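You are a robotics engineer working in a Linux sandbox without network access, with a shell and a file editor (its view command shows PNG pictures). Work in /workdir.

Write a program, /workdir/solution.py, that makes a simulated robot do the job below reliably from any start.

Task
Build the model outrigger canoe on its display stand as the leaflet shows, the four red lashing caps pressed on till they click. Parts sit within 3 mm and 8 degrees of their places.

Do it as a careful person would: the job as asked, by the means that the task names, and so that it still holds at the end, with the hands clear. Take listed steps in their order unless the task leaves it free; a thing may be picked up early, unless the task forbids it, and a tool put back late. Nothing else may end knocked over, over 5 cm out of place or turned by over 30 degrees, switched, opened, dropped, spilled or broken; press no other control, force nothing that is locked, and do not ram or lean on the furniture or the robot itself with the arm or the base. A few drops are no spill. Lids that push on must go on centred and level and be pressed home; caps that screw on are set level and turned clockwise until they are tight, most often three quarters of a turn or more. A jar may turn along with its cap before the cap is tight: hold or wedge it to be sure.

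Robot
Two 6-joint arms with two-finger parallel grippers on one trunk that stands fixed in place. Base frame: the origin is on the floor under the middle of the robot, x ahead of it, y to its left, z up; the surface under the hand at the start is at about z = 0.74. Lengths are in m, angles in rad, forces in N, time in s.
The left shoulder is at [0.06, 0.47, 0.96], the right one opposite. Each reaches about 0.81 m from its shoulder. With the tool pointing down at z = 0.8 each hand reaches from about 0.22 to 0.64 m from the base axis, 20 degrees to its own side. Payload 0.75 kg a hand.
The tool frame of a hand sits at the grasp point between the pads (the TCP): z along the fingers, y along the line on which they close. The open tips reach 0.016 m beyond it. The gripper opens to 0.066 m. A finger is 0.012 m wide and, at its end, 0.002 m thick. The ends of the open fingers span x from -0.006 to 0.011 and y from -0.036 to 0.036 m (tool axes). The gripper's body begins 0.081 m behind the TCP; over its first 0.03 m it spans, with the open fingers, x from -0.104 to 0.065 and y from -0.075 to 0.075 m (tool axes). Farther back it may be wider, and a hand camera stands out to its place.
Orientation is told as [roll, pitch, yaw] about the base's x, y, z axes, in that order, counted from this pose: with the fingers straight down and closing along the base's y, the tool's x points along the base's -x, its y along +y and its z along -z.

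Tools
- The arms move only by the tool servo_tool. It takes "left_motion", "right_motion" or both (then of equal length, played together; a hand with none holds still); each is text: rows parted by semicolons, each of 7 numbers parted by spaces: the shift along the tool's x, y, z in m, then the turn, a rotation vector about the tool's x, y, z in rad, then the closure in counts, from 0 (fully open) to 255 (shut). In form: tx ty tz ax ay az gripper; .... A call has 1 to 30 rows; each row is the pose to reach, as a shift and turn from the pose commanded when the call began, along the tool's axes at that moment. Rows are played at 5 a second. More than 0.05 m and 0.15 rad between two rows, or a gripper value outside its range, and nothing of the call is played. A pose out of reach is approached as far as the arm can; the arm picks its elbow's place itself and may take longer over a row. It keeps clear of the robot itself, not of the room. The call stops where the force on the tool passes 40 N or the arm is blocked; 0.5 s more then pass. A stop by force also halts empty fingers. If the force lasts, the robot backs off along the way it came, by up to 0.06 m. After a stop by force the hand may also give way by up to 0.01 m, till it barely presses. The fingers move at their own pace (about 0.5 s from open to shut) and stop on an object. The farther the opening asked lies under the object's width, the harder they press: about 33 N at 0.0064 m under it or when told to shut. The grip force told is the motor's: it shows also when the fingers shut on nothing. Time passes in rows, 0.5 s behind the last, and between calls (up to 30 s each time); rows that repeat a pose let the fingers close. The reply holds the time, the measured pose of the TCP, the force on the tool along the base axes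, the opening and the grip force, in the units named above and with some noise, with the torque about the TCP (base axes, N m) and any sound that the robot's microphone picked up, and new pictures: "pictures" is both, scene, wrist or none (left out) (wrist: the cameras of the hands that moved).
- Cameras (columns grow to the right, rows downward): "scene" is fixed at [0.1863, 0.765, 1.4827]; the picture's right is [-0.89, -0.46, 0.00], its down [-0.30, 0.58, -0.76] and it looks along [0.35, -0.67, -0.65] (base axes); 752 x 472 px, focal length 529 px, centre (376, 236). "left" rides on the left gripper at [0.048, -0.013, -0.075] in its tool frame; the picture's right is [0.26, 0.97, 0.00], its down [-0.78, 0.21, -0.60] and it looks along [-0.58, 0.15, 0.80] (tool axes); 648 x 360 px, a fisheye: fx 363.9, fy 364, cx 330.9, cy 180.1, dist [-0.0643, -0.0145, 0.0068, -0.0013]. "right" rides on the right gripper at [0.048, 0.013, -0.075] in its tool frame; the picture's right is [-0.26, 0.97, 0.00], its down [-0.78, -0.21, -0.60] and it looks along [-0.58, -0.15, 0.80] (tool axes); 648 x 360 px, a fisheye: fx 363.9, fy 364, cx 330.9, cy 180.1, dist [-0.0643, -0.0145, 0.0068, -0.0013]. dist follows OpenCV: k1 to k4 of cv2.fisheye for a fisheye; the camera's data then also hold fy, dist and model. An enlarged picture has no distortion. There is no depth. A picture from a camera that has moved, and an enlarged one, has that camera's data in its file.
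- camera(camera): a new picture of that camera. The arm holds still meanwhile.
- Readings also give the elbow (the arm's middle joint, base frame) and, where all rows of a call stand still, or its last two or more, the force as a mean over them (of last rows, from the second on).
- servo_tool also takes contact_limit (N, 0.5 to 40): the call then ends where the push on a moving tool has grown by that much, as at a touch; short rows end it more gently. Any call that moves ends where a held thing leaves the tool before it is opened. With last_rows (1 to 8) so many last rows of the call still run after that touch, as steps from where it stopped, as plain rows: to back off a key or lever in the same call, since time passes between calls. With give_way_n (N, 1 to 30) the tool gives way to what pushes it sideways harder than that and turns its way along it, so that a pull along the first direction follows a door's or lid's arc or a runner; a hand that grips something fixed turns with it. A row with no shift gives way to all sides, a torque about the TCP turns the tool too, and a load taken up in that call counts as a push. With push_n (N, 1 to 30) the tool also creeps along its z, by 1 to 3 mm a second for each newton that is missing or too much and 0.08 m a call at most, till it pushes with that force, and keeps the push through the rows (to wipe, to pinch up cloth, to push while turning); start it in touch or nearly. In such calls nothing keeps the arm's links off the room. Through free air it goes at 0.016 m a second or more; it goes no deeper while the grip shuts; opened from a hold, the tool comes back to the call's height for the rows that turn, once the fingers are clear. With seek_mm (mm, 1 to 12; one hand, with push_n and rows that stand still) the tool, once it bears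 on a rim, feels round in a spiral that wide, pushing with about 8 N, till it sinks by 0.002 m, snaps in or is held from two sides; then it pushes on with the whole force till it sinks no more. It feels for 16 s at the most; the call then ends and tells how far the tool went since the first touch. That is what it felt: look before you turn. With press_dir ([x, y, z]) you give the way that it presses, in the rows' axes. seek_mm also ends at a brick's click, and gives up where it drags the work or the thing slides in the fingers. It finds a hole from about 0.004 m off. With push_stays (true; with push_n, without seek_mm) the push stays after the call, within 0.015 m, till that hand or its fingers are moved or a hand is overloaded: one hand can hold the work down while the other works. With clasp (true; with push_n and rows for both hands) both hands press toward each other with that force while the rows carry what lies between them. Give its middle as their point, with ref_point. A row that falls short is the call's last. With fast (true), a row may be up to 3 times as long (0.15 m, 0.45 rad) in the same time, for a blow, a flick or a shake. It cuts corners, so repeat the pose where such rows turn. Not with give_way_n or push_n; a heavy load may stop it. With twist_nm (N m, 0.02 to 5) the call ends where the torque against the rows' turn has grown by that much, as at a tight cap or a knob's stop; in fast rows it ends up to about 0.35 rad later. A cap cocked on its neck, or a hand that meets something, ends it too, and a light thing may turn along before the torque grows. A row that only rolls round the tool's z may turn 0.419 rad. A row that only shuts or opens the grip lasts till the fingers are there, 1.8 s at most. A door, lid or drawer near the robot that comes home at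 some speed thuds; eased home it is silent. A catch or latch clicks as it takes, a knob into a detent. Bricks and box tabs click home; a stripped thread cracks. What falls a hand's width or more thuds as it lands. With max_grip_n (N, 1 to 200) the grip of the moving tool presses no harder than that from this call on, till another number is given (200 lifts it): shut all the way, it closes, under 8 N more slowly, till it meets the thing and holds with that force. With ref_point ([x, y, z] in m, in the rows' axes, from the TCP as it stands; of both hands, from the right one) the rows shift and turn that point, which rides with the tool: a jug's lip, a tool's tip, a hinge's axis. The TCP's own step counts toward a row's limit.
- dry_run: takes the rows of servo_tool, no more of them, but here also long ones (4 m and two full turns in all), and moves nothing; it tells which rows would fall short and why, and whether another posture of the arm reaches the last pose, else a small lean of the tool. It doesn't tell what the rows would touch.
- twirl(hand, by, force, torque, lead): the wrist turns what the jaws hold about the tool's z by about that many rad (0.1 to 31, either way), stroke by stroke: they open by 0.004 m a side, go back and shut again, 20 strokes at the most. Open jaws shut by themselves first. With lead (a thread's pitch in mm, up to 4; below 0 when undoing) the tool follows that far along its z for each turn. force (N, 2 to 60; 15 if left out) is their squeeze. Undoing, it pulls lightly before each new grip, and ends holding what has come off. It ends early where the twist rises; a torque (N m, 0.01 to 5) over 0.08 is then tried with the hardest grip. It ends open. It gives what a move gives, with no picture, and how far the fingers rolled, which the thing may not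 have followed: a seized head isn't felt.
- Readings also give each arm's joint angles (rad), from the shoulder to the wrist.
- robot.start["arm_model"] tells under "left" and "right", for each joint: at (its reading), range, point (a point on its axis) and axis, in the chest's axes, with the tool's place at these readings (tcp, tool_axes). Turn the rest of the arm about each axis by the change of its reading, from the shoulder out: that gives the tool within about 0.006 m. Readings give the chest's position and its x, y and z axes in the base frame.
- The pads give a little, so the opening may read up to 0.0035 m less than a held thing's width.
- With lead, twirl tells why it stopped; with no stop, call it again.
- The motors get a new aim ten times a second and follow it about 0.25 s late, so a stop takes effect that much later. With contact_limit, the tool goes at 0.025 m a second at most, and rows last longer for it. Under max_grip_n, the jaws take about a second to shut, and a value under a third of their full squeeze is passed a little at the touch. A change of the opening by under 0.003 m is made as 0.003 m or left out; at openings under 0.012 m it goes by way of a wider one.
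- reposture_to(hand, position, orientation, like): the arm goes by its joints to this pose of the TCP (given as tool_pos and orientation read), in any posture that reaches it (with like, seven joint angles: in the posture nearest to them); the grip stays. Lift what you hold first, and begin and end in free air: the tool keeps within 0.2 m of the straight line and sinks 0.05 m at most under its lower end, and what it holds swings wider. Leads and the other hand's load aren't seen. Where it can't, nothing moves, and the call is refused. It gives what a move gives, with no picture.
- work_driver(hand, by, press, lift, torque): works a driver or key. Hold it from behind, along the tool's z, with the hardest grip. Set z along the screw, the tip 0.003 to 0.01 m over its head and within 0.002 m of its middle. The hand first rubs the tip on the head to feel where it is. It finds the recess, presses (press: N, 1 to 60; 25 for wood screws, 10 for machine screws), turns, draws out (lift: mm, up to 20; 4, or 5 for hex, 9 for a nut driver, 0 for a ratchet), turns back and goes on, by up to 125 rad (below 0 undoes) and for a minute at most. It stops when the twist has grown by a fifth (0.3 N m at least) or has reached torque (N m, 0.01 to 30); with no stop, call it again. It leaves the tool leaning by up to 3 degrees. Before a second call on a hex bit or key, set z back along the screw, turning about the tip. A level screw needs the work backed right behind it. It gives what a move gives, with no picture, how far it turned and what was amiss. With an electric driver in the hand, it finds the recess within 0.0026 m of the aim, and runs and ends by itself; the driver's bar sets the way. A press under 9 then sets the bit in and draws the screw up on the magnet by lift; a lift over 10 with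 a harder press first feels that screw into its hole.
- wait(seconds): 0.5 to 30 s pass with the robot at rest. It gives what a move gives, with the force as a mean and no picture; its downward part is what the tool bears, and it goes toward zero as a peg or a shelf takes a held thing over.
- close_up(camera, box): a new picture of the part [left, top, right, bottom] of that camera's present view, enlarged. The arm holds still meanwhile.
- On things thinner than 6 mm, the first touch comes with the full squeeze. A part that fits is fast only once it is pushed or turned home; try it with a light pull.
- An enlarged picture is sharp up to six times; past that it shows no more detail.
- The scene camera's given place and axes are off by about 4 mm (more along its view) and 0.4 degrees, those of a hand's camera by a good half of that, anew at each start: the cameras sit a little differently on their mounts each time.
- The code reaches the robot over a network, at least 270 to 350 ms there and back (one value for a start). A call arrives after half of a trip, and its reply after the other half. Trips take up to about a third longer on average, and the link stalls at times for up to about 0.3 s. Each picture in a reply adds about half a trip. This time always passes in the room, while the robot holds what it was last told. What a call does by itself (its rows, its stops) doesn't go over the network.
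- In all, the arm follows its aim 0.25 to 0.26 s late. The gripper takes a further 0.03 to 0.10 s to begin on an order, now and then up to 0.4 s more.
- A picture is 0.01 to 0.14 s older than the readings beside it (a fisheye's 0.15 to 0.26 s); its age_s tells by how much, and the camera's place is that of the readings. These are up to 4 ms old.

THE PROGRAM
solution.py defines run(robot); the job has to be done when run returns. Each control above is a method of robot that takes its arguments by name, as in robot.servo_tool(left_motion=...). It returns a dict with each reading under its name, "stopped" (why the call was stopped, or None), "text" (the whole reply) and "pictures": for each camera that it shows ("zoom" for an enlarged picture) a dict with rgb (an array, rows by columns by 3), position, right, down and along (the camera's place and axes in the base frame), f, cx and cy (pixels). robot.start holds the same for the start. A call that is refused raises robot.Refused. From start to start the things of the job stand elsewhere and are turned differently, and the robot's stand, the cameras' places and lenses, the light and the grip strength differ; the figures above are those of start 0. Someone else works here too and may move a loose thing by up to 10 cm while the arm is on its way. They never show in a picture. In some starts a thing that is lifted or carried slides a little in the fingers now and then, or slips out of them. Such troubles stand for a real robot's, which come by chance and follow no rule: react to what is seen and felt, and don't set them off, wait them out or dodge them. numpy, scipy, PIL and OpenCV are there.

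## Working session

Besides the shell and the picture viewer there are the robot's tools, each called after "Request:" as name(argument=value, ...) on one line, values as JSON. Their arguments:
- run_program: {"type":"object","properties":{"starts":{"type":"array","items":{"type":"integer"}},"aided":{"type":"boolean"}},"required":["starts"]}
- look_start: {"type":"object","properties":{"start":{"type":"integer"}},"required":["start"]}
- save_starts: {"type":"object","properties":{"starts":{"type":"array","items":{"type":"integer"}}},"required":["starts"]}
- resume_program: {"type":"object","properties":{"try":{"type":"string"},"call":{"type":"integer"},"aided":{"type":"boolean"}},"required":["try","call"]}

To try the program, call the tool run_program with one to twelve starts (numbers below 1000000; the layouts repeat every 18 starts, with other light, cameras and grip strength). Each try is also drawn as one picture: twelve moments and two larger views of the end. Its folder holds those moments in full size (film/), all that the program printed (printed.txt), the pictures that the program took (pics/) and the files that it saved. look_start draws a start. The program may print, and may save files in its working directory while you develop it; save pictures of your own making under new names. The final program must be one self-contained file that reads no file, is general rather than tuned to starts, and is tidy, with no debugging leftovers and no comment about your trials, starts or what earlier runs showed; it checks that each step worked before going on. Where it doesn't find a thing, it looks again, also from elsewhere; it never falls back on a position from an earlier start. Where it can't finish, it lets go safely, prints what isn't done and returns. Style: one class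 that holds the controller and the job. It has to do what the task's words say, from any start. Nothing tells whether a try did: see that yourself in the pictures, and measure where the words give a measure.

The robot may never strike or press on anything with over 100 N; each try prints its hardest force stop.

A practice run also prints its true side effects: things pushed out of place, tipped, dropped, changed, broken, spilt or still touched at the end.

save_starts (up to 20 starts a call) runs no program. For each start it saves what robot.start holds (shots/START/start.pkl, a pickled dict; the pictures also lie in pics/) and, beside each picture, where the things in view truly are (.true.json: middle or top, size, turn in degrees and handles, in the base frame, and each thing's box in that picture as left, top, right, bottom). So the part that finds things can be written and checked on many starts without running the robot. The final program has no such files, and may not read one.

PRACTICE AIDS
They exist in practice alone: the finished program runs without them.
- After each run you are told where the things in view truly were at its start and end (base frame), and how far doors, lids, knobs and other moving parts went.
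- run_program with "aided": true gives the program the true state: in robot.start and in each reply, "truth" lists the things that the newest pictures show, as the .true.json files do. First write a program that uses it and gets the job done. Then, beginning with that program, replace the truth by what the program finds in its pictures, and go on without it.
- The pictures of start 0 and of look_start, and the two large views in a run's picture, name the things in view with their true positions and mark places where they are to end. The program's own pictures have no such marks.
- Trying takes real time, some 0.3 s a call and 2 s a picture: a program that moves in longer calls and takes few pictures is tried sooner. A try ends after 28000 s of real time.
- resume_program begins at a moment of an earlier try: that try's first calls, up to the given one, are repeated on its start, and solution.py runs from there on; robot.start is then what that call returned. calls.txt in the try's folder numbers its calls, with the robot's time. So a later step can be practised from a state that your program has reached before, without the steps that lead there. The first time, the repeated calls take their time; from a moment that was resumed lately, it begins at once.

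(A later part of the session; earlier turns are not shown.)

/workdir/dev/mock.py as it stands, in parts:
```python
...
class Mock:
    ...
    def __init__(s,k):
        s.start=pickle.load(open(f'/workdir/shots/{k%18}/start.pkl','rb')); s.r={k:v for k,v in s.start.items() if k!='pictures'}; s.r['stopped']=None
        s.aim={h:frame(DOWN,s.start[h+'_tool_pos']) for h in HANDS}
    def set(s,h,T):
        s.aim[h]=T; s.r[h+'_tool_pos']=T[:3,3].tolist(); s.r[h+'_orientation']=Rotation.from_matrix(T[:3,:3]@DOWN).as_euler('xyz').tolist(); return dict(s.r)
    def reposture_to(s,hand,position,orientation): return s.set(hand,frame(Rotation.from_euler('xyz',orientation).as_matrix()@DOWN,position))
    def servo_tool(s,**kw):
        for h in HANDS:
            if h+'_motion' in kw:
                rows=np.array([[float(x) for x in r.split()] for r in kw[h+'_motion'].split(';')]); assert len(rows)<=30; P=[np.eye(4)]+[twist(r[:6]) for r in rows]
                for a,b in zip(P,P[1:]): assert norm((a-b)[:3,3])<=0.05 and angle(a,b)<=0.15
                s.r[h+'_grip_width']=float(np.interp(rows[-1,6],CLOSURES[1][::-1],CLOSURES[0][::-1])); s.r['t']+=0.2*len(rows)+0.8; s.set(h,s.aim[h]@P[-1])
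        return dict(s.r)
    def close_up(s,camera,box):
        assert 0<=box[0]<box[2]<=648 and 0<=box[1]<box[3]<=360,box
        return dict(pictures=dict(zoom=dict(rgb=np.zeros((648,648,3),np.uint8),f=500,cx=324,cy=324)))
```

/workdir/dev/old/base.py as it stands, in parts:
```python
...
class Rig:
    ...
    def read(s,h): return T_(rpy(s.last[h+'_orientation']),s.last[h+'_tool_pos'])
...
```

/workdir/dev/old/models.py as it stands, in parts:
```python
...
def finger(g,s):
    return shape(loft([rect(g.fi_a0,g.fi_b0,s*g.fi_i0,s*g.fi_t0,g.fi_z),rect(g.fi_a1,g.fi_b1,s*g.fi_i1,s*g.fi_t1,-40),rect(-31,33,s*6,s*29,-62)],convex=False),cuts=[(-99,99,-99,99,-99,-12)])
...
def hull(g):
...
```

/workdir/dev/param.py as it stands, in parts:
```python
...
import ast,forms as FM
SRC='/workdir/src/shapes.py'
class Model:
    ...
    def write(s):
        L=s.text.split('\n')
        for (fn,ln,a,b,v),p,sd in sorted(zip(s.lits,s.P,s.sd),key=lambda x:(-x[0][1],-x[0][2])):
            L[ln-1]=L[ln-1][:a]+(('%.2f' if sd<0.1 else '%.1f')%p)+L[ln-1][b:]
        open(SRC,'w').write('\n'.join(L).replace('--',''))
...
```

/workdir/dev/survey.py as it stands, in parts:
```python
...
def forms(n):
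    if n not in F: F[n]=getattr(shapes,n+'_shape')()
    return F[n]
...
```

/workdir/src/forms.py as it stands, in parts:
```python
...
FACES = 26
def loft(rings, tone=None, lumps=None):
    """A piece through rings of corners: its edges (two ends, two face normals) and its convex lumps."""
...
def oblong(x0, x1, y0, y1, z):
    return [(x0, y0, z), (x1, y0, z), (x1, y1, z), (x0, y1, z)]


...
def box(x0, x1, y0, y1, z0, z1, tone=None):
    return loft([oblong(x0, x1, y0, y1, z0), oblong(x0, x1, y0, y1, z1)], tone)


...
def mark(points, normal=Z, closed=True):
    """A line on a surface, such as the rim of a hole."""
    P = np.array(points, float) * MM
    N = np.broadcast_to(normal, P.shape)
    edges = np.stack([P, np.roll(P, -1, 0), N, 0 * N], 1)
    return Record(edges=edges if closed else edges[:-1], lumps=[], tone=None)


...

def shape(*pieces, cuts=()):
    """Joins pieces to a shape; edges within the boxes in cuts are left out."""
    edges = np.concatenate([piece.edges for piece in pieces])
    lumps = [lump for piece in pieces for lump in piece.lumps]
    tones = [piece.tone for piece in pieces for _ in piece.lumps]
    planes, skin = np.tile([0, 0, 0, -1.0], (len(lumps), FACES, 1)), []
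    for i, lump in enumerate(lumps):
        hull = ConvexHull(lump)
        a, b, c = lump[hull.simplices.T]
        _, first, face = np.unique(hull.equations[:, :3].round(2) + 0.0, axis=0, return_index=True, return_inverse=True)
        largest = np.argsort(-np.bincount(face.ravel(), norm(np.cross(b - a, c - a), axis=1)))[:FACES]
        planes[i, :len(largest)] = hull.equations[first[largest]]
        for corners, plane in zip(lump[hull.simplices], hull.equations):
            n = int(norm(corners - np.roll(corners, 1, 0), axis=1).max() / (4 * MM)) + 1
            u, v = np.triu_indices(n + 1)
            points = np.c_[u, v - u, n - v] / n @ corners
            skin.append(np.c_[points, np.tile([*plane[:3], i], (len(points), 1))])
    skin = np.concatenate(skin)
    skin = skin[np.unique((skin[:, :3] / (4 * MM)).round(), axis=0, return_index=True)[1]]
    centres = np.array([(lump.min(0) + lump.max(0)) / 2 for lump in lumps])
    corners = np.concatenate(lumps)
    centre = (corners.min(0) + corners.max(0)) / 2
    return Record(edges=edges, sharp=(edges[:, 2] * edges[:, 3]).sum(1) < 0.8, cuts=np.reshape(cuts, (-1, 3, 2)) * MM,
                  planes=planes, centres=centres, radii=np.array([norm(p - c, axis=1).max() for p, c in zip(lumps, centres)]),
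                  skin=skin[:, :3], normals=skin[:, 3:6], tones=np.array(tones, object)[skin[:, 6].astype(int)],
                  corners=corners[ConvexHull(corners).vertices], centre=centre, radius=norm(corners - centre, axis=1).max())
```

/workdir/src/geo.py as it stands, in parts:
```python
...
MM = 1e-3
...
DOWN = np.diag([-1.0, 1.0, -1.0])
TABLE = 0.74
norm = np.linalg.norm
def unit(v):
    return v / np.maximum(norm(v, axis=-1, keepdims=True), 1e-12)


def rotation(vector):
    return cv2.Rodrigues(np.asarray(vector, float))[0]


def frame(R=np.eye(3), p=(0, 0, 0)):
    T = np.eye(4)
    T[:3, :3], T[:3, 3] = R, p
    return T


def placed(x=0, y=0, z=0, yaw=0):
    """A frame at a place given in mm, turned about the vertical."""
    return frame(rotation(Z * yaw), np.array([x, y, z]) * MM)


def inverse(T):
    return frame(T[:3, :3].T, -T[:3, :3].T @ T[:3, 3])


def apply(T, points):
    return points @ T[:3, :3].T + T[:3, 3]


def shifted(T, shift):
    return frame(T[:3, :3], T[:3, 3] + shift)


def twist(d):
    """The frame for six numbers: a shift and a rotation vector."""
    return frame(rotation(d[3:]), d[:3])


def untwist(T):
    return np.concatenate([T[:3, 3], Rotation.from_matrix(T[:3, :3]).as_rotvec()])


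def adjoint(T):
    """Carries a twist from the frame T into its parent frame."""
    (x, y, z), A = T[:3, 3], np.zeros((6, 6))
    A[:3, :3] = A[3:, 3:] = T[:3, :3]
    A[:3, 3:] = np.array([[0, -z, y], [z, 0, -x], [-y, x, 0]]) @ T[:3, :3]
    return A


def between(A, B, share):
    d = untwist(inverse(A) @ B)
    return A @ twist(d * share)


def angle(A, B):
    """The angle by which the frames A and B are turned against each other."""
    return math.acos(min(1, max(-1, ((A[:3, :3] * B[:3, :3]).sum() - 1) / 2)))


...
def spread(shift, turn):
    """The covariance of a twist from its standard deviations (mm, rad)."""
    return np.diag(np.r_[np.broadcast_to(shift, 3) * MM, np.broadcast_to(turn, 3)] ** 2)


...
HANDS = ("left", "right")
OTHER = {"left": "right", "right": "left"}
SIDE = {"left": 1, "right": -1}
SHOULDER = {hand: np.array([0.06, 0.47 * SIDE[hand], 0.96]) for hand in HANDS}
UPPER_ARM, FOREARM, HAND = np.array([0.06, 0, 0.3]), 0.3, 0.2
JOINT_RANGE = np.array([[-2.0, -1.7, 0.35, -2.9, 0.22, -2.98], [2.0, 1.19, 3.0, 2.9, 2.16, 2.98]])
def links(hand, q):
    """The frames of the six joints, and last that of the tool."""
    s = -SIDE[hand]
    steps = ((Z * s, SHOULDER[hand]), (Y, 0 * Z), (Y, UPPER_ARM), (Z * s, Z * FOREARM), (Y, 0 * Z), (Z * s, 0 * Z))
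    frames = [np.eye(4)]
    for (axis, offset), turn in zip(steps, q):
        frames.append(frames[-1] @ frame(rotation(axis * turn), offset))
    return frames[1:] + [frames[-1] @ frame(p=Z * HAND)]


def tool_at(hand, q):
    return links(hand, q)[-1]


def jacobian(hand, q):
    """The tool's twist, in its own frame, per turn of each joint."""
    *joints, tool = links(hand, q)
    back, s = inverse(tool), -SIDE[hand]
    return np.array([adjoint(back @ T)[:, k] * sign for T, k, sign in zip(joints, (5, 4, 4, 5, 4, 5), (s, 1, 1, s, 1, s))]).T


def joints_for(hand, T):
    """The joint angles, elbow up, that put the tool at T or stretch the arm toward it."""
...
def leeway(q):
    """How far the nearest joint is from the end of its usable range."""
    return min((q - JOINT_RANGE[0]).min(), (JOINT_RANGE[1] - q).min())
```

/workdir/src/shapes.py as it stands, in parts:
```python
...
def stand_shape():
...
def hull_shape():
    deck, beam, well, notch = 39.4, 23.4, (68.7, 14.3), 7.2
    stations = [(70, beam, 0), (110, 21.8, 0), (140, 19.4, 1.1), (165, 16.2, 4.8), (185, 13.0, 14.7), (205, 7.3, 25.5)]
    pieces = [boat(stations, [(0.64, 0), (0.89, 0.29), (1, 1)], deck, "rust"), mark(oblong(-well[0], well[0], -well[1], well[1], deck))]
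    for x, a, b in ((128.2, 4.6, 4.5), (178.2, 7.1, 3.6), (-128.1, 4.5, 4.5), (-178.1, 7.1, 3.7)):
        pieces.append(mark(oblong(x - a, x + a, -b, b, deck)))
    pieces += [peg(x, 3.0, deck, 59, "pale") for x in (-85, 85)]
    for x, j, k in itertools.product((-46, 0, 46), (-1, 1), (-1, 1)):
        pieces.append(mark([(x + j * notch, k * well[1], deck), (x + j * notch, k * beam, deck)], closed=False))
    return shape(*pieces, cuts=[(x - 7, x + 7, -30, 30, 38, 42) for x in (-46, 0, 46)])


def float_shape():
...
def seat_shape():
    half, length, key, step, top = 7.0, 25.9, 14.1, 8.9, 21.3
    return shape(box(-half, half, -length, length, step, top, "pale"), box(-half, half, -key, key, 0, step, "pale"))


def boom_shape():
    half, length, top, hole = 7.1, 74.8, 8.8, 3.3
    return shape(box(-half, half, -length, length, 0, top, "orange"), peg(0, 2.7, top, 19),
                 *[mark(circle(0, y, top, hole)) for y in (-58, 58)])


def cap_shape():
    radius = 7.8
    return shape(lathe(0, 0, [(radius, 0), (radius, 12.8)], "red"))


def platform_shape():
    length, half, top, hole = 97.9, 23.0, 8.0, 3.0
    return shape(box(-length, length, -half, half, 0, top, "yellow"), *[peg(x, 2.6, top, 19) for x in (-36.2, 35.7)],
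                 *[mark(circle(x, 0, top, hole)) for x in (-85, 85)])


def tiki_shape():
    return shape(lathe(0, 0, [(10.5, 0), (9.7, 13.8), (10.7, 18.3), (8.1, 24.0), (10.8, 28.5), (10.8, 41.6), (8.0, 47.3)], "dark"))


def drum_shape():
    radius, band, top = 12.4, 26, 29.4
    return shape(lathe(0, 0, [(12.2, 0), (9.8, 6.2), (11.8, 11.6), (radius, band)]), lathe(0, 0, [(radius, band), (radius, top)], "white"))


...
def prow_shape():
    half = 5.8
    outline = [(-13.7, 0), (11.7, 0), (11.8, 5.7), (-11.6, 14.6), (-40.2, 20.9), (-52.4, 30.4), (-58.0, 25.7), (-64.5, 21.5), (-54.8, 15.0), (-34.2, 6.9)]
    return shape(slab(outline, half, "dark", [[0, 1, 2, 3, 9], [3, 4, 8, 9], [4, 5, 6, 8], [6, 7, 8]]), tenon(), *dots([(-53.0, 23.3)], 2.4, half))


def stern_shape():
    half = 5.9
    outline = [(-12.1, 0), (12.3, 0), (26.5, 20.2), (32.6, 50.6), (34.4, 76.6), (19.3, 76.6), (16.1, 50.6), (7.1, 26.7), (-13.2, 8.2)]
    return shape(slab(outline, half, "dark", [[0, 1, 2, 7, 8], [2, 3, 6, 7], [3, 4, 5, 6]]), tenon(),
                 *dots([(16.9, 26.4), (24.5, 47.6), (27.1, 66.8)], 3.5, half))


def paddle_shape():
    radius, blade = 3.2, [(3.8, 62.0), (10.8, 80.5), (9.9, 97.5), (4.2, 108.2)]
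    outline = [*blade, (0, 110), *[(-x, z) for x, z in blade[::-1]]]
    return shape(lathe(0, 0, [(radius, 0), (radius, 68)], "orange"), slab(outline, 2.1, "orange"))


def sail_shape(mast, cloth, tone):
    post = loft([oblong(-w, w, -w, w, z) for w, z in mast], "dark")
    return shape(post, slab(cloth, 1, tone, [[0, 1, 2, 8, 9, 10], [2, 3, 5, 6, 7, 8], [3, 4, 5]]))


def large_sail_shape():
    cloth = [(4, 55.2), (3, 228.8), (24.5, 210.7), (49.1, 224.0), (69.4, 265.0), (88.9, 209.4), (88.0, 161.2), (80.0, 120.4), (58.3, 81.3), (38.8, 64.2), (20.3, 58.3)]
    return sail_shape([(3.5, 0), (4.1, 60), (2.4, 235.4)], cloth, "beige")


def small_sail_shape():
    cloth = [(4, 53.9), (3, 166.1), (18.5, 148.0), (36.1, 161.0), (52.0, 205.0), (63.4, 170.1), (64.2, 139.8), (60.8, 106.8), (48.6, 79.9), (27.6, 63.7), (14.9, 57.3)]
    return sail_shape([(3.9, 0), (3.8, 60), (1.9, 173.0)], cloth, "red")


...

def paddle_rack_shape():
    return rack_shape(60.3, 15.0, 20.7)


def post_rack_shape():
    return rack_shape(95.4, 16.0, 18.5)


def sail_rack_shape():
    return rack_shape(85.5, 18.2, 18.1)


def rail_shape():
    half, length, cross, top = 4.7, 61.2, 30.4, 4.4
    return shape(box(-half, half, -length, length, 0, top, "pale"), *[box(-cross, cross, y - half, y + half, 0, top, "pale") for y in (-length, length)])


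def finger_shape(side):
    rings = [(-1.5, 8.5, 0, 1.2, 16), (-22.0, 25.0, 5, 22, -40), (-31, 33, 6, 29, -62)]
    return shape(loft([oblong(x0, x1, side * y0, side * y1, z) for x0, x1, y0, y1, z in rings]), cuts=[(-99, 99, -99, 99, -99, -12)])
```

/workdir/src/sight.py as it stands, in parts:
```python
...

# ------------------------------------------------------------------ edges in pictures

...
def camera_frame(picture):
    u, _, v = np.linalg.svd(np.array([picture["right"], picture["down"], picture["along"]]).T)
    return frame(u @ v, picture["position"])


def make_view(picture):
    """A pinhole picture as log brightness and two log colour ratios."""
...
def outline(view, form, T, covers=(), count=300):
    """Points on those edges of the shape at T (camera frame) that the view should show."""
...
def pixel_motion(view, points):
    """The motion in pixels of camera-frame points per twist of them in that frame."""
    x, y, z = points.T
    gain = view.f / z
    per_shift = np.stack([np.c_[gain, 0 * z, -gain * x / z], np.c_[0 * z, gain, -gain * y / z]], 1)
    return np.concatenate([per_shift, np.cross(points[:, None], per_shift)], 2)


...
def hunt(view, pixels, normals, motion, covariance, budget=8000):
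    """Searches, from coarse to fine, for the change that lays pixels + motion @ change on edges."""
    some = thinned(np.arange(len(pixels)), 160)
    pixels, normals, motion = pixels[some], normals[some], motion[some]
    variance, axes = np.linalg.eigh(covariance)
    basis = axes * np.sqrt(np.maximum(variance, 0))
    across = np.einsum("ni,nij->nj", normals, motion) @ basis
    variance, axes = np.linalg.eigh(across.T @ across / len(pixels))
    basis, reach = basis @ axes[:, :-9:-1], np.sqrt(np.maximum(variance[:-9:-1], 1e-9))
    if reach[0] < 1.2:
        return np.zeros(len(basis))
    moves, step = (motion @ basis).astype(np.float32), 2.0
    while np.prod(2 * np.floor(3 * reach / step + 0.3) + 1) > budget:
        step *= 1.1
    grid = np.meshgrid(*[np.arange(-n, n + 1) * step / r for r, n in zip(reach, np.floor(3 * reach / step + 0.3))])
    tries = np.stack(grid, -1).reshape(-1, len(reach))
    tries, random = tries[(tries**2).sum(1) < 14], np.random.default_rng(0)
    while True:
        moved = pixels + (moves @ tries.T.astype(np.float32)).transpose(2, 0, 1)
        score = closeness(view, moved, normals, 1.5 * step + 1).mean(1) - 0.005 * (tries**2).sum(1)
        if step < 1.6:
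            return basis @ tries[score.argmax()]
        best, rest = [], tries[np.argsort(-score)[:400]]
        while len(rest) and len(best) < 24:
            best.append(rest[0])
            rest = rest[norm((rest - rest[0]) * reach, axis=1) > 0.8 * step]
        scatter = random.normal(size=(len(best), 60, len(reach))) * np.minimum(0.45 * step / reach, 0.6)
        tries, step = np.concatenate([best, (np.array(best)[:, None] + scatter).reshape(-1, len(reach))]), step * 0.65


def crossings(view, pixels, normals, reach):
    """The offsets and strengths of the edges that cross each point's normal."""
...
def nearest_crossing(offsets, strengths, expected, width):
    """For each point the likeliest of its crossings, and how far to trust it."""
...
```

```bash
cd /workdir && python - <<'EOF'
s=open('src/shapes.py').read()
s=s.replace("[(radius, 0), (radius, 12.8)]","[(radius, 0), (radius, 16)]")
s=s.replace("for x in (-36.2, 35.7)","for x in (-36, 36)")
s=s.replace("""for x, a, b in ((128.2, 4.6, 4.5), (178.2, 7.1, 3.6), (-128.1, 4.5, 4.5), (-178.1, 7.1, 3.7)):
        pieces.append(mark(oblong(x - a, x + a, -b, b, deck)))""","""for (x, a, b), s in itertools.product(((128, 4.5, 4.5), (178, 7.1, 3.6)), (-1, 1)):
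        pieces.append(mark(oblong(s * x - a, s * x + a, -b, b, deck)))""")
s=s.replace("rings = [(-1.5, 8.5, 0, 1.2, 16), (-22.0, 25.0, 5, 22, -40), (-31, 33, 6, 29, -62)]","rings = [(-1.5, 8.7, 0.01, 1.5, 16), (-22.0, 23.5, 5.5, 20.0, -40), (-31, 31, 7, 27, -62)]")
s=s.replace("return sail_shape([(3.5, 0), (4.1, 60), (2.4, 235.4)], cloth","return sail_shape([(4, 0), (4.1, 60), (2.4, 235.4)], cloth").replace("[(3.9, 0), (3.8, 60), (1.9, 173.0)]","[(4, 0), (3.8, 60), (1.9, 173.0)]")
open('src/shapes.py','w').write(s)
EOF
cat > src/body.py <<'EOF'
from sight import *

# ------------------------------------------------------------------ the gripper

FINGERS = {side: finger_shape(side) for side in (-1, 1)}
PAD = np.array([3.5, 0, 11]) * MM
WIDEST = 0.066
CLOSURES = ([0, 0.0099, 0.019, 0.035, 0.05, WIDEST], [255, 220, 180, 120, 60, 0])
WOBBLE = np.array([1.5, 2, 2, 3, 3, 3]) * 1e-3
# Friction leaves each joint this far from its aim (rad), after turning backward and forward.
LAG = np.array([[3, 50, 13, 3.5, 5, 3], [-3, 3, 3, -3, -6, -2.5]]) * 1e-3


def gripper_shape(hand):
    """The fingers (shut), rail, motor, bracket, camera and wrist, for keeping clear of things."""
    fingers = [loft([oblong(-2, 9, 0, s * 2, 16), oblong(-32, 32, s * 5, s * 28, -62)]) for s in (-1, 1)]
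    roots = [box(-32, 32, s * 5, s * 28, -80, -62) for s in (-1, 1)]
    y = -13 * SIDE[hand]
    return shape(*fingers, *roots, box(-23, 23, -79, 79, -109, -74), box(-37, 32, -34, 34, -225, -100),
                 box(-110, -37, -26, 26, -149, -97), box(23, 69, y - 15, y + 15, -99, -72))


GRIPPER = {hand: gripper_shape(hand) for hand in HANDS}
GRIPPER_SIDES = np.array([-1, 1, -1, 1, 0, 0, 0, 0])
GRIPPER_SLACK = np.array([0, 0, 2, 2, 4, 4, 4, 3]) * MM
LIMBS = {1: shape(box(-30, 85, -55, 55, -30, 325)), 2: shape(box(-28, 28, -42, 42, -25, 300))}


def gripper_gap(hand, points, opening):
    """The least gap between the gripper and points in the tool's frame."""
    near = points[(np.abs(points - [-0.02, 0, -0.1]) < [0.125, 0.115, 0.155]).all(1)]
    if not len(near):
        return 0.03
    planes = GRIPPER[hand].planes[:, :6]
    reach = planes[..., 3] - planes[..., 1] * GRIPPER_SIDES[:, None] * opening / 2 - GRIPPER_SLACK[:, None]
    return (planes[..., :3].reshape(-1, 3) @ near.T + reach.reshape(-1, 1)).reshape(-1, 6, len(near)).max(1).min()


def gripper_points(hand, opening):
    """Points on the gripper's surface, in the tool's frame."""
    skin = GRIPPER[hand].skin
    return np.concatenate([skin[skin[:, 2] < -0.074][::6], *[form.skin + Y * side * opening / 2 for side, form in FINGERS.items()]])


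def tip_height(T, opening):
    """How high the lowest corner of the fingertips is."""
    return T[2, 3] + T[2, 2] * 0.016 + min(T[2, 0] * -0.002, T[2, 0] * 0.009) - abs(T[2, 1]) * (opening / 2 + 0.002)
EOF
cat > src/kit.py <<'EOF'
from body import *

# ------------------------------------------------------------------ the kit


def site(point, closing, up, width, most=120, turns=1):
    """The grasps at a point of a part: the pads close along closing, and the tool leans from -up about that line."""
    grasps = []
    for lean, flip, turn in itertools.product(np.radians(np.arange(-most, most + 1, 12)), (1, -1), range(turns)):
        spin = rotation(up * np.pi * turn / turns)
        y, z = spin @ unit(np.array(closing)) * flip, spin @ rotation(unit(np.array(closing)) * lean) @ -up
        R = np.c_[np.cross(y, z), y, z]
        grasps.append(Record(T=frame(R, np.array(point) * MM - R @ PAD), point=np.array(point) * MM, width=width * MM))
    return grasps


def edgewise(point, closing, width):
    """The grasps on the edges of a flat part, which are the only ones while it lies on a face."""
    return [grasp for side in (-1, 1) for grasp in site(point, closing, side * Y, width, 48)]


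def kind(form, turns, weight_at, *sites):
    """A kind of part: its shape, the turns about z that leave it alike, its centre of mass and its grasps."""
    grasps = [grasp for grasps in sites for grasp in grasps
              if min(gripper_gap(hand, apply(inverse(grasp.T), form.skin), grasp.width + 6 * MM) for hand in HANDS) > 0]
    return Record(form=form, turns=[placed(yaw=2 * np.pi * i / turns) for i in range(turns)], weight_at=np.array(weight_at) * MM, grasps=grasps)


def sail_sites(heights):
    return [site((0, 0, z), Y, Z, 8 if z < 100 else 6) for z in heights] + [edgewise((0, 0, 42), X, 8)]


KINDS = {
    "stand": kind(stand_shape(), 1, (0, 0, 7), *[site((x, -5.3, 22), Y, Z, 18.6, 48, 12) for x in (-128.3, 128.3)]),
    "float": kind(float_shape(), 2, (0, 0, 11), *[site((x, 0, 9), Y, Z, 20.6, 60) for x in (0, 24)]),
    "hull": kind(hull_shape(), 2, (0, 0, 20), *[site((x, 0, 25), Y, Z, 45.5, 60) for x in (0, 23)]),
    "seat": kind(seat_shape(), 2, (0, 0, 12), site((0, 0, 14), X, Z, 14, 180), site((0, 0, 16.5), Y, Z, 51.8, 180)),
    "boom": kind(boom_shape(), 2, (0, 0, 4.5), *[site((0, y, 6), X, Z, 14.2, 180) for y in (0, 20)], edgewise((0, 25, 4.4), X, 14.2)[:0]),
    "cap": kind(cap_shape(), 24, (0, 0, 8), site((0, 0, 10), Y, Z, 15.6, 180)),
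    "platform": kind(platform_shape(), 2, (0, 0, 4), *[site((x, 0, 6), Y, Z, 46, 60) for x in (0, 20)]),
    "tiki": kind(tiki_shape(), 1, (0, 0, 24), site((0, 0, 35), Y, Z, 21.6, 84, 8)),
    "drum": kind(drum_shape(), 24, (0, 0, 16), site((0, 0, 19), Y, Z, 24.4, 180)),
    "prow": kind(prow_shape(), 1, (-20, 0, 9), *[site((x, 0, z), Y, Z, 11.6) for x, z in ((-6, 8), (-28, 12), (-52, 22))],
                 edgewise((-24, 0, 10.5), (0.27, 0, 0.96), 13.5), edgewise((-42, 0, 16), (0.45, 0, 0.89), 11.5)),
    "stern": kind(stern_shape(), 1, (15, 0, 26), *[site((x, 0, z), Y, Z, 11.6) for x, z in ((8, 14), (20, 36), (26, 62))],
                  edgewise((21, 0, 38), (0.96, 0, -0.27), 17)),
    "paddle": kind(paddle_shape(), 2, (0, 0, 70), site((0, 0, 88), Y, Z, 4.2), site((0, 0, 50), Y, Z, 6.4), edgewise((0, 0, 50), X, 6.4)),
    "large_sail": kind(large_sail_shape(), 1, (25, 0, 130), *sail_sites((80, 130, 200))),
    "small_sail": kind(small_sail_shape(), 1, (17, 0, 100), *sail_sites((75, 105, 140))),
    "paddle_rack": kind(paddle_rack_shape(), 2, (0, 0, 0)),
    "post_rack": kind(post_rack_shape(), 2, (0, 0, 0)),
    "sail_rack": kind(sail_rack_shape(), 2, (0, 0, 0)),
    "rail": kind(rail_shape(), 2, (0, 0, 0)),
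}


def step(name, on, place, depth, *joints):
    """A part's place (mm) on the stand's frame or that of the hull, how deep it goes in, and where it first engages."""
    return Record(kind=name, on=on, T=placed(*place), depth=depth * MM, joints=np.array(joints or [(0, 0, 0)]) * MM, thing=None)


def leaflet():
    """The steps, in the leaflet's order."""
    return [
        step("float", "stand", (0, -61, 24), 10, (-50, 0, 0), (50, 0, 0)),
        step("hull", "stand", (0, 55, 23), 10, (-60, 0, 0), (60, 0, 0)),
        *[step("seat", "hull", (x, 0, 25), 14) for x in (46, 0, -46)],
        *[step("boom", "hull", (x, -58, 39.4), 20, (0, -58, 0), (0, 58, 0)) for x in (85, -85)],
        *[step("cap", "hull", (x, y, 48.3), 11) for y in (0, -116) for x in (85, -85)],
        step("platform", "hull", (0, -58, 48.3), 10, (-85, 0, 0), (85, 0, 0)),
        step("tiki", "hull", (-36, -58, 56.3), 11),
        step("drum", "hull", (36, -58, 56.3), 11),
        step("prow", "hull", (-178, 0, 39.4), 15, (0, 0, -15)),
        step("stern", "hull", (178, 0, 39.4), 15, (0, 0, -15)),
        *[step("paddle", "stand", (x, -5.3, 12), 18) for x in (128.3, -128.3)],
        step("large_sail", "hull", (-128, 0, 20), 20),
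        step("small_sail", "hull", (128, 0, 20), 20),
    ]
EOF
sed -i 's/, edgewise((0, 25, 4.4), X, 14.2)\[:0\]//' src/kit.py
cat > src/core.py <<'EOF'
from kit import *


class Setback(Exception):
    """A step did not go as planned."""


class Core:
    def __init__(self, robot):
        self.robot, self.reading = robot, robot.start
        self.covariance, self.things, self.arms, self.nodes = np.zeros((0, 0)), [], {}, []
        self.random, self.steps = np.random.default_rng(0), leaflet()
        self.scene = self.camera("scene", None, camera_frame(robot.start["pictures"]["scene"]), spread([4, 4, 7], 0.007))
        for hand in HANDS:
            arm = self.arms[hand] = Record(
                hand=hand, base=self.node(None, frame(p=SHOULDER[hand]), spread([5, 5, 2], 0.006)),
                offset=np.zeros(6), offset_at=self.reserve(np.diag([0.02, 0.012, 0.015, 0.05, 0.04, 0.03]) ** 2),
                wobble=np.zeros(6), wobble_at=self.reserve(np.diag(WOBBLE) ** 2),
                aim=None, closure=0, lag=LAG.copy(), seen_from=self.joints(hand), load=None)
            mount = inverse(self.read_tool(hand)) @ camera_frame(robot.start["pictures"][hand])
            arm.camera = self.camera(hand, arm, mount, spread([1.8, 1.8, 2.8], 0.004))

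    # -------------------------------------------------------------- where things are
    # One Kalman filter holds the errors of the arms and cameras and the pose of every thing.

    def reserve(self, covariance):
        first = len(self.covariance)
        self.covariance = np.pad(self.covariance, (0, 6))
        self.covariance[first:, first:] = covariance
        return slice(first, first + 6)

    def node(self, parent, T, covariance, **fields):
        self.nodes.append(Record(parent=parent, T=T, at=self.reserve(covariance), **fields))
        return self.nodes[-1]

    def camera(self, name, parent, T, covariance):
        picture = self.robot.start["pictures"][name]
        return self.node(parent, T, covariance, name=name, size=np.array(np.shape(picture["rgb"])[1::-1]),
                         focal=np.array([picture["f"], picture.get("fy", picture["f"])]),
                         centre=np.array([picture["cx"], picture["cy"]]), dist=picture.get("dist") if parent else None)

    def add(self, name, form=None):
        self.things.append(self.node(None, np.eye(4), np.zeros((6, 6)), kind=name, form=form or KINDS[name].form, found=False, step=None))
        return self.things[-1]

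    def the(self, name):
        return next(thing for thing in self.things if thing.kind == name)

    def read_tool(self, hand):
        R = Rotation.from_euler("xyz", self.reading[hand + "_orientation"]).as_matrix() @ DOWN
        return frame(R, self.reading[hand + "_tool_pos"])

    def joints(self, hand):
        return joints_for(hand, self.read_tool(hand))

    def frames(self, hand, q):
        """Where the joints and the tool truly are when the joints read q."""
        arm = self.arms[hand]
        return arm.base.T @ frame(p=-SHOULDER[hand]) @ links(hand, q + arm.offset + arm.wobble)

    def solve(self, hand, T):
        """What the joints read when the tool truly is at T."""
        arm = self.arms[hand]
        return joints_for(hand, shifted(inverse(arm.base.T) @ T, SHOULDER[hand])) - arm.offset - arm.wobble

    def tool(self, hand):
        return self.frames(hand, self.joints(hand))[-1]

    def opening(self, hand):
        return self.reading[hand + "_grip_width"]

    def pose(self, node):
        """The pose in the base frame of an arm's tool, a camera or a thing."""
        if node is None:
            return np.eye(4)
        return self.tool(node.hand) if hasattr(node, "hand") else self.pose(node.parent) @ node.T

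    def middle(self, thing):
        return apply(self.pose(thing), thing.form.centre)

    def sensitivity(self, node):
        """The node's twist, in its own frame, per change of the filter's state."""
        J = np.zeros((6, len(self.covariance)))
        if hasattr(node, "hand"):
            J[:, node.offset_at] = J[:, node.wobble_at] = jacobian(node.hand, self.joints(node.hand) + node.offset)
            J[:, node.base.at] = adjoint(inverse(self.pose(node)) @ node.base.T)
        elif node is not None:
            J = adjoint(inverse(node.T)) @ self.sensitivity(node.parent)
            if node.at:
                J[:, node.at] += np.eye(6)
        return J

    def nudge(self, change):
        for arm in self.arms.values():
            arm.offset, arm.wobble = arm.offset + change[arm.offset_at], arm.wobble + change[arm.wobble_at]
        for node in self.nodes:
            node.T = node.T @ twist(change[node.at])

    def remember(self):
        keys = "T", "parent", "found", "offset", "wobble"
        return [(node, {key: vars(node)[key] for key in keys if key in vars(node)}) for node in (*self.nodes, *self.arms.values())], self.covariance.copy()

    def restore(self, memory):
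        for node, values in memory[0]:
            vars(node).update(values)
        self.covariance = memory[1].copy()

    def loosen(self, thing, shift, turn, about=None):
        """Adds doubt about a thing's pose: in mm and rad along the base axes, or the axes of the frame about."""
        A = adjoint(inverse(self.pose(thing)) @ (frame(p=self.middle(thing)) if about is None else about))
        self.covariance[thing.at, thing.at] += A @ spread(shift, turn) @ A.T

    def put(self, thing, parent, T):
        """Sets a thing's pose on its parent, forgetting what was known of it."""
        thing.parent, thing.T, thing.found = parent, T, True
        self.covariance[thing.at] = self.covariance[:, thing.at] = 0

    def attach(self, thing, parent):
        """Lets a thing ride on another parent from now on."""
        T = inverse(self.pose(parent)) @ self.pose(thing)
        F = np.eye(len(self.covariance))
        F[thing.at] = self.sensitivity(thing) - adjoint(inverse(T)) @ self.sensitivity(parent)
        thing.parent, thing.T, self.covariance = parent, T, F @ self.covariance @ F.T

    def age(self, arm):
        """The part of the joints' errors that depends on the posture changes as the arm moves."""
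        q = self.joints(arm.hand)
        keep, arm.seen_from = math.exp(-0.01 - norm(q - arm.seen_from) / 1.5), q
        arm.wobble = arm.wobble * keep
        self.covariance[arm.wobble_at] *= keep
        self.covariance[:, arm.wobble_at] *= keep
        self.covariance[arm.wobble_at, arm.wobble_at] += np.diag(WOBBLE) ** 2 * (1 - keep**2)

    # -------------------------------------------------------------- seeing

    def photograph(self, camera, points, margin=0.008):
        """An enlarged picture around these points."""
        for arm in self.arms.values():
            self.age(arm)
        local = apply(inverse(self.pose(camera)), np.atleast_2d(points))
        off = np.minimum(np.arccos(unit(local)[:, 2]), 1.1)
        bent = np.tan(off) if camera.dist is None else off * np.polyval([*camera.dist[::-1], 1], off**2)
        pixels = unit(local[:, :2]) * bent[:, None] * camera.focal + camera.centre
        middle = np.clip((pixels.min(0) + pixels.max(0)) / 2, 12, camera.size - 12)
        halves = np.abs(pixels - middle).max(0) + margin * camera.focal / norm(local, axis=1).min()
        if camera.dist is None:
            halves = camera.size * np.clip((halves / camera.size).max(), 0.06, 0.5)
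            middle = np.clip(middle, halves, camera.size - halves)
        else:
            half = np.clip(halves.max(), 36, 250)
            middle[0] = np.clip(middle[0], half, camera.size[0] - half)
            halves = np.minimum(half, np.minimum(middle, camera.size - middle))
        reply = self.robot.close_up(camera=camera.name, box=[int(round(x)) for x in (*(middle - halves), *(middle + halves))])
        view = make_view(reply["pictures"]["zoom"])
        view.camera = camera
        return view

    def fingers(self, arm):
        """The two fingers, as things that ride on the arm."""
        return [Record(kind=None, form=form, parent=arm, T=frame(p=Y * side * self.opening(arm.hand) / 2), at=None) for side, form in FINGERS.items()]

    def bodies(self, eye):
        """All that can stand in the way of a camera: the thing, its shape, its pose and a margin."""
        found = [(thing, thing.form, self.pose(thing), 0.0) for thing in self.things if thing.found]
        for hand, arm in self.arms.items():
            frames = self.frames(hand, self.joints(hand))
            found += [("finger", finger.form, frames[-1] @ finger.T, 0.8 * MM) for finger in self.fingers(arm)]
            if eye is not arm.camera:
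                found += [("arm", BODY[hand], frames[-1], 0.0), *[("arm", form, frames[i], 0.0) for i, form in LIMBS.items()]]
        return found

    def covers(self, view):
        """The bodies in the view, with their poses in the camera's frame."""
        back = inverse(self.pose(view.camera))
        corner = math.atan(norm(np.maximum(np.abs(view.centre), np.abs(view.size - view.centre))) / view.f)
        found = [(thing, form, back @ T, grow) for thing, form, T, grow in self.bodies(view.camera)]
        return [item for item, p in zip(found, [apply(T, form.centre) for _, form, T, _ in found])
                if norm(p) < item[1].radius or math.acos(p[2] / norm(p)) < corner + math.asin(item[1].radius / norm(p))]

    def outlines(self, view, things, count=300):
        back, covers = inverse(self.pose(view.camera)), self.covers(view)
        lines = []
        for thing in things:
            T = back @ self.pose(thing)
            way = unit(apply(T, thing.form.centre))
            near = [(form, W, grow) for other, form, W, grow in covers if other is not thing and (thing.kind or other != "finger")
                    and norm(np.cross(apply(W, form.centre), way)) < form.radius + 1.5 * thing.form.radius]
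            lines.append(outline(view, thing.form, T, near, count))
            lines[-1].T = T
        return lines

    def seen_sensitivity(self, view, things, lines):
        camera = self.sensitivity(view.camera)
        return np.vstack([adjoint(line.T) @ self.sensitivity(thing) - camera for thing, line in zip(things, lines)])

    def align(self, view, things):
        """Lays the things' outlines on the view's edges and updates the filter.

        Gives the share of each thing's outline that is matched, or NaN for one that is out of sight.
        """
        total, size = np.zeros(len(self.covariance)), 6 * len(things)
        blocks = [slice(i, i + 6) for i in range(0, size, 6)]
        for share in (1, 0.08):
            lines = self.outlines(view, things, 150)
            if sum(len(line.points) for line in lines) < 15:
                return np.full(len(things), np.nan)
            J = self.seen_sensitivity(view, things, lines)
            S = J @ self.covariance @ J.T
            motion = np.concatenate([pixel_motion(view, line.points) @ np.eye(size)[block] for line, block in zip(lines, blocks)])
            change = hunt(view, *[np.concatenate([vars(line)[key] for line in lines]) for key in ("pixels", "normals")], motion, S * share)
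            if not change.any():
                break
            step = self.covariance @ J.T @ np.linalg.solve(S + 1e-12 * np.eye(size), change)
            self.nudge(step)
            total += step
        for reach, width in ((9, 4), (5, 2.2), (4, 1.4)):
            lines = self.outlines(view, things)
            J = self.seen_sensitivity(view, things, lines)
            S, change, found = J @ self.covariance @ J.T, np.zeros(size), []
            for thing, line, block in zip(things, lines, blocks):
                A = adjoint(line.T @ frame(p=thing.form.centre))
                doubt = 0.12 if thing.kind else 0.3
                S[block, block] += A @ spread(doubt, doubt * MM / thing.form.radius) @ A.T
                if len(line.points) > 9:
                    rows = np.einsum("ni,nij->nj", line.normals, pixel_motion(view, line.points))
                    found.append((block, rows, crossings(view, line.pixels, line.normals, reach), 0.25 * MM * view.f / line.points[:, 2]))
            for _ in range(3):
                information, pull, scores = np.zeros((size, size)), np.zeros(size), np.full(len(things), np.nan)
                for block, rows, (offsets, strengths), blur in found:
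                    offset, trust = nearest_crossing(offsets, strengths, rows @ change[block], np.hypot(width, 0.7 * blur)[:, None])
                    weighted = rows.T * trust / (4 + 4 * blur**2)
                    information[block, block], pull[block] = weighted @ rows, weighted @ offset
                    scores[block.start // 6] = trust.mean()
                gain = np.linalg.inv(np.eye(size) + information @ S)
                weights = gain @ (pull + information @ J @ total)
                change = S @ weights - J @ total
            step = self.covariance @ J.T @ weights - total
            self.nudge(step)
            total += step
        K = self.covariance @ J.T
        self.covariance = self.covariance - K @ gain @ information @ K.T
        self.covariance = (self.covariance + self.covariance.T) / 2
        return scores

    # -------------------------------------------------------------- keeping clear

    def rides_on(self, thing, carrier):
        return thing is carrier or getattr(thing, "parent", None) is not None and self.rides_on(thing.parent, carrier)

    def cloud(self, without=()):
        """Points on all the things that are neither held nor among or upon those in without."""
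        return np.concatenate([np.zeros((0, 3))] + [
            apply(self.pose(thing), thing.form.skin) for thing in self.things
            if thing.found and not any(self.rides_on(thing, carrier) for carrier in (*without, *self.arms.values()))])

    def arm_cloud(self, hand, q, opening, load=None):
        """Points on an arm and on its load (a shape and its pose in the hand)."""
        frames = self.frames(hand, q)
        return np.concatenate([apply(frames[-1], gripper_points(hand, opening)), apply(frames[2], LIMBS[2].skin[::12]),
                               *([apply(frames[-1] @ load[1], load[0].skin)] if load else [])])

    def load(self, hand):
        held = self.arms[hand].load
        return held and (held.form, held.T)

    def obstacles(self, hand, without=()):
        other = OTHER[hand]
        held = self.arms[other].load
        load = None if any(held is thing for thing in without) else self.load(other)
        return np.concatenate([self.cloud(without), self.arm_cloud(other, self.joints(other), self.opening(other), load)])

    def clearance(self, hand, q, points, opening, load=None):
        """The gap between the arm with its load and the points or the table."""
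        frames = self.frames(hand, q)
        tool, corners = frames[-1], GRIPPER[hand].corners
        local = (points - tool[:3, 3]) @ tool[:3, :3]
        gap = min(tip_height(tool, opening), apply(tool, corners[corners[:, 2] < 0])[:, 2].min() - 4 * MM) - TABLE
        gap = min(gap, gripper_gap(hand, local, opening))
        elbow, way = frames[2][:3, 3], frames[2][:3, 2]
        high = points[points[:, 2] > min(frames[4][2, 3], elbow[2]) - 0.08] - elbow
        if len(high):
            gap = min(gap, norm(high - np.clip(high @ way, 0, FOREARM)[:, None] * way, axis=1).min() - 0.038)
        if load:
            form, T = load
            local = apply(inverse(T), local)
            local = local[((local > form.corners.min(0) - 0.03) & (local < form.corners.max(0) + 0.03)).all(1)]
            if len(local):
                gap = min(gap, (form.hull[:, :3] @ local.T + form.hull[:, 3:]).max(0).min())
            gap = min(gap, apply(tool @ T, form.corners)[:, 2].min() - TABLE)
        return gap

    def route(self, hand, goal, opening):
        """Joint waypoints from where the arm is to the goal, clear of everything."""
        start, points, load = self.joints(hand), self.obstacles(hand), self.load(hand)
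        ends = [(q, self.clearance(hand, q, points, opening, load)) for q in (start, goal)]
        swing, known = load[0].radius if load else 0, {}

        def length(a, b):
            return norm((a - b) * [0.6, 0.6, 0.45, 0.25 + swing, 0.25 + swing, 0.12 + swing])

        def free(a, b, margin):
            key = a.tobytes(), b.tobytes(), margin
            if key not in known:
                known[key] = all(
                    self.clearance(hand, q, points, opening, load) > min(margin, *[gap - 1.5 * MM + 0.1 * length(q, end) for end, gap in ends])
                    for q in self.random.permutation(np.linspace(a, b, int(length(a, b) / 0.015) + 2)))
            return known[key]

        def exits(q):
            T = self.frames(hand, q)[-1]
            inward = unit((SHOULDER[hand] - T[:3, 3]) * [1, 1, 0])
            ways = [Z * 0.04, -T[:3, 2] * 0.06, Z * 0.1, -T[:3, 2] * 0.13, Z * 0.1 + inward * 0.04, Z * 0.2 + inward * 0.1]
            return [q] + [p for p in (self.solve(hand, shifted(T, way)) for way in ways) if leeway(p) > -0.03]

        scatter = self.random.normal(size=(40, 6)) * [0.3, 0.35, 0.3, 0.2, 0.3, 0.3] * np.linspace(0.4, 1.4, 40)[:, None]
        middles = [[]] + [[q] for q in (start + goal) / 2 + scatter - [0, 0.3, 0, 0, 0, 0] if leeway(q) > 0]
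        paths = [[start, a, *middle, b, goal] for a, b, middle in itertools.product(exits(start), exits(goal), middles)]
        paths.sort(key=lambda path: sum(map(length, path, path[1:])) + 0.1 * len(path))
        for margin in (20 * MM, 8 * MM):
            for path in paths:
                if all(free(a, b, margin) for a, b in zip([path[0], path[-2], *path[1:-2]], [path[1], path[-1], *path[2:-1]])):
                    return [b for a, b in zip(path, path[1:]) if b is not a]
        raise Setback("no free way for the %s hand" % hand)

    # -------------------------------------------------------------- moving

    def lag(self, arm, q, way):
        """How far the joints stay off their aims after turning this way; a joint that is to rest gets the middle."""
        lag = arm.lag * self.lag_scale(q)
        return lag.mean(0) + (lag[1] - lag[0]) / 2 * np.clip(way / 1.2e-3, -1, 1)

    @staticmethod
    def lag_scale(q):
        scale = np.ones((2, 6))
        scale[0, 1] = max(0.3, (UPPER_ARM[0] * math.cos(q[1]) + UPPER_ARM[2] * math.sin(q[1]) + FOREARM * math.sin(q[1] + q[2])) / 0.5)
        return scale

    def send(self, hand, aims, **options):
        """Plays these aims for the tool, one a row; a stop is a setback."""
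        arm, rows = self.arms[hand], []
        for aim in aims:
            last = rows[-1] if rows else arm.aim
            count = int(max(norm(aim[:3, 3] - last[:3, 3]) / 0.048, angle(aim, last) / 0.145)) + 1
            rows += [between(last, aim, i / count) for i in range(1, count + 1)]
        for first in range(0, len(rows), 30):
            back, part = inverse(arm.aim), rows[first:first + 30]
            text = "; ".join(" ".join("%.6f" % x for x in untwist(back @ row)) + " %d" % arm.closure for row in part)
            self.reading = self.robot.servo_tool(**{hand + "_motion": text}, **options)
            arm.aim = part[-1]
            if self.reading["stopped"] or any("out of reach" in key for key in self.reading):
                arm.aim = self.read_tool(hand)
                raise Setback("the %s hand was stopped: %s" % (hand, self.reading["stopped"] or "out of reach"))

    def play(self, hand, path, speed=0.2, learn=True, **options):
        """Runs the arm through joint waypoints, aiming ahead of each joint by its lag."""
        arm, start, aims = self.arms[hand], self.joints(hand), []
        for a, b in zip([start, *path], path):
            count = int(norm((b - a) * [0.6, 0.5, 0.4, 0.2, 0.2, 0.2]) / (0.2 * speed)) + 1
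            aims += [q - self.lag(arm, q, b - a) for q in np.linspace(a, b, count + 1)[0 if count > 1 and not aims else 1:]]
        aims = np.clip(aims, JOINT_RANGE[0] - 0.06, JOINT_RANGE[1] + 0.025)
        self.send(hand, [tool_at(hand, q) for q in aims], **options)
        if learn and len(path) == 1:
            q, way = self.joints(hand), path[-1] - start
            behind, side = (q - aims[-1]) / self.lag_scale(q), (way > 0).astype(int)
            for joint in np.nonzero((np.abs(way) > 5e-3) & (np.abs(way) < 0.15))[0]:
                arm.lag[side[joint], joint] += 0.15 * np.clip(behind[side[joint], joint] - arm.lag[side[joint], joint], -0.01, 0.01)

    def travel(self, hand, T, opening=None, speed=0.25):
        """Goes to T around all that is in the way, setting the fingers to the opening meanwhile."""
        goal = self.solve(hand, T)
        if leeway(goal) < -0.04:
            raise Setback("out of the %s hand's reach" % hand)
        path = self.route(hand, goal, max(opening or 0, self.opening(hand)))
        if opening is not None:
            self.arms[hand].closure = int(np.interp(opening, *CLOSURES))
        self.play(hand, path, speed)

    def slide(self, hand, T, speed=0.06, **options):
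        """Moves the tool to T on a straight line."""
        start = self.tool(hand)
        count = int(max(norm(T[:3, 3] - start[:3, 3]) / 0.035, angle(T, start) / 0.2)) + 1
        self.play(hand, [self.solve(hand, between(start, T, i / count)) for i in range(1, count + 1)], speed, **options)

    def grip(self, hand, opening, **options):
        arm = self.arms[hand]
        arm.closure = int(np.interp(opening, *CLOSURES))
        self.send(hand, [arm.aim] * 2, **options)

    def anchor(self, hand, q):
        """Goes to q by the joints, which also makes the arm's aim known."""
        aim = tool_at(hand, q)
        orientation = Rotation.from_matrix(aim[:3, :3] @ DOWN).as_euler("xyz")
        self.reading = self.robot.reposture_to(hand=hand, position=aim[:3, 3].tolist(), orientation=orientation.tolist())
        self.arms[hand].aim = aim
EOF
python - <<'EOF'
s=open('/workdir/src/body.py').read()
s=s.replace('''def gripper_shape(hand):
    """The fingers (shut), rail, motor, bracket, camera and wrist, for keeping clear of things."""
    fingers = [loft([oblong(-2, 9, 0, s * 2, 16), oblong(-32, 32, s * 5, s * 28, -62)]) for s in (-1, 1)]
    roots = [box(-32, 32, s * 5, s * 28, -80, -62) for s in (-1, 1)]
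    y = -13 * SIDE[hand]
    return shape(*fingers, *roots, box(-23, 23, -79, 79, -109, -74), box(-37, 32, -34, 34, -225, -100),
                 box(-110, -37, -26, 26, -149, -97), box(23, 69, y - 15, y + 15, -99, -72))


GRIPPER = {hand: gripper_shape(hand) for hand in HANDS}
''','''def gripper_body(hand):
    """The rail, wrist, motor and camera."""
    y = -13 * SIDE[hand]
    return [box(-23, 23, -79, 79, -109, -74), box(-37, 32, -34, 34, -225, -100), box(-110, -37, -26, 26, -149, -97), box(23, 69, y - 15, y + 15, -99, -72)]


JAWS = [*[loft([oblong(-2, 9, 0, s * 2, 16), oblong(-32, 32, s * 5, s * 28, -62)]) for s in (-1, 1)],
        *[box(-32, 32, s * 5, s * 28, -80, -62) for s in (-1, 1)]]
BODY = {hand: shape(*gripper_body(hand)) for hand in HANDS}
GRIPPER = {hand: shape(*JAWS, *gripper_body(hand)) for hand in HANDS}
''').replace("""    skin = GRIPPER[hand].skin
    return np.concatenate([skin[skin[:, 2] < -0.074][::6], *""","""    return np.concatenate([BODY[hand].skin[::6], *""")
open('/workdir/src/body.py','w').write(s)
s=open('/workdir/src/forms.py').read()
s=s.replace('''        hull = ConvexHull(lump)
        a, b, c = lump[hull.simplices.T]
        _, first, face = np.unique(hull.equations[:, :3].round(2) + 0.0, axis=0, return_index=True, return_inverse=True)
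        largest = np.argsort(-np.bincount(face.ravel(), norm(np.cross(b - a, c - a), axis=1)))[:FACES]
        planes[i, :len(largest)] = hull.equations[first[largest]]
''','''        hull = ConvexHull(lump)
        faces = largest_faces(hull)
        planes[i, :len(faces)] = faces
''').replace('''def shape(*pieces''','''def largest_faces(hull):
    a, b, c = hull.points[hull.simplices.T]
    _, first, face = np.unique(hull.equations[:, :3].round(2) + 0.0, axis=0, return_index=True, return_inverse=True)
    return hull.equations[first[np.argsort(-np.bincount(face.ravel(), norm(np.cross(b - a, c - a), axis=1)))[:FACES]]]


def shape(*pieces''').replace('''    centre = (corners.min(0) + corners.max(0)) / 2
''','''    centre, hull = (corners.min(0) + corners.max(0)) / 2, ConvexHull(corners)
    bounds = np.r_[np.c_[np.eye(3), -corners.max(0)], np.c_[-np.eye(3), corners.min(0)]]
''').replace("corners=corners[ConvexHull(corners).vertices], centre","hull=np.r_[largest_faces(hull), bounds], corners=corners[hull.vertices],\n                  centre")
open('/workdir/src/forms.py','w').write(s)
s=open('/workdir/src/geo.py').read()
s=s.replace("    return frames[1:] + [frames[-1] @ frame(p=Z * HAND)]","    return np.array(frames[1:] + [frames[-1] @ frame(p=Z * HAND)])")
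open('/workdir/src/geo.py','w').write(s)
EOF
cd src && time python -c "
from kit import *
for k,v in KINDS.items(): print(k,len(v.grasps),len(v.form.skin),end='; ')"; sed -n '/^def tenon/,/^def paddle/p' shapes.py | head -8
```

```text
stand 410 8080; float 23 1568; hull 27 4652; seat 124 263; boom 114 485; cap 62 90; platform 41 1416; tiki 240 335; drum 62 273; prow 188 267; stern 159 357; paddle 119 296; large_sail 96 1291; small_sail 127 723; paddle_rack 0 862; post_rack 0 1330; sail_rack 0 1362; rail 0 366; def tenon():
    length, half = 7.3, 3.1
    return box(-length, length, -half, half, -15.2, 0, "dark")


def prow_shape():
    half = 5.8
    outline = [(-13.7, 0), (11.7, 0), (11.8, 5.7), (-11.6, 14.6), (-40.2, 20.9), (-52.4, 30.4), (-58.0, 25.7), (-64.5, 21.5), (-54.8, 15.0), (-34.2, 6.9)]
real	0m1.621s
user	0m2.204s
sys	0m0.054s
```

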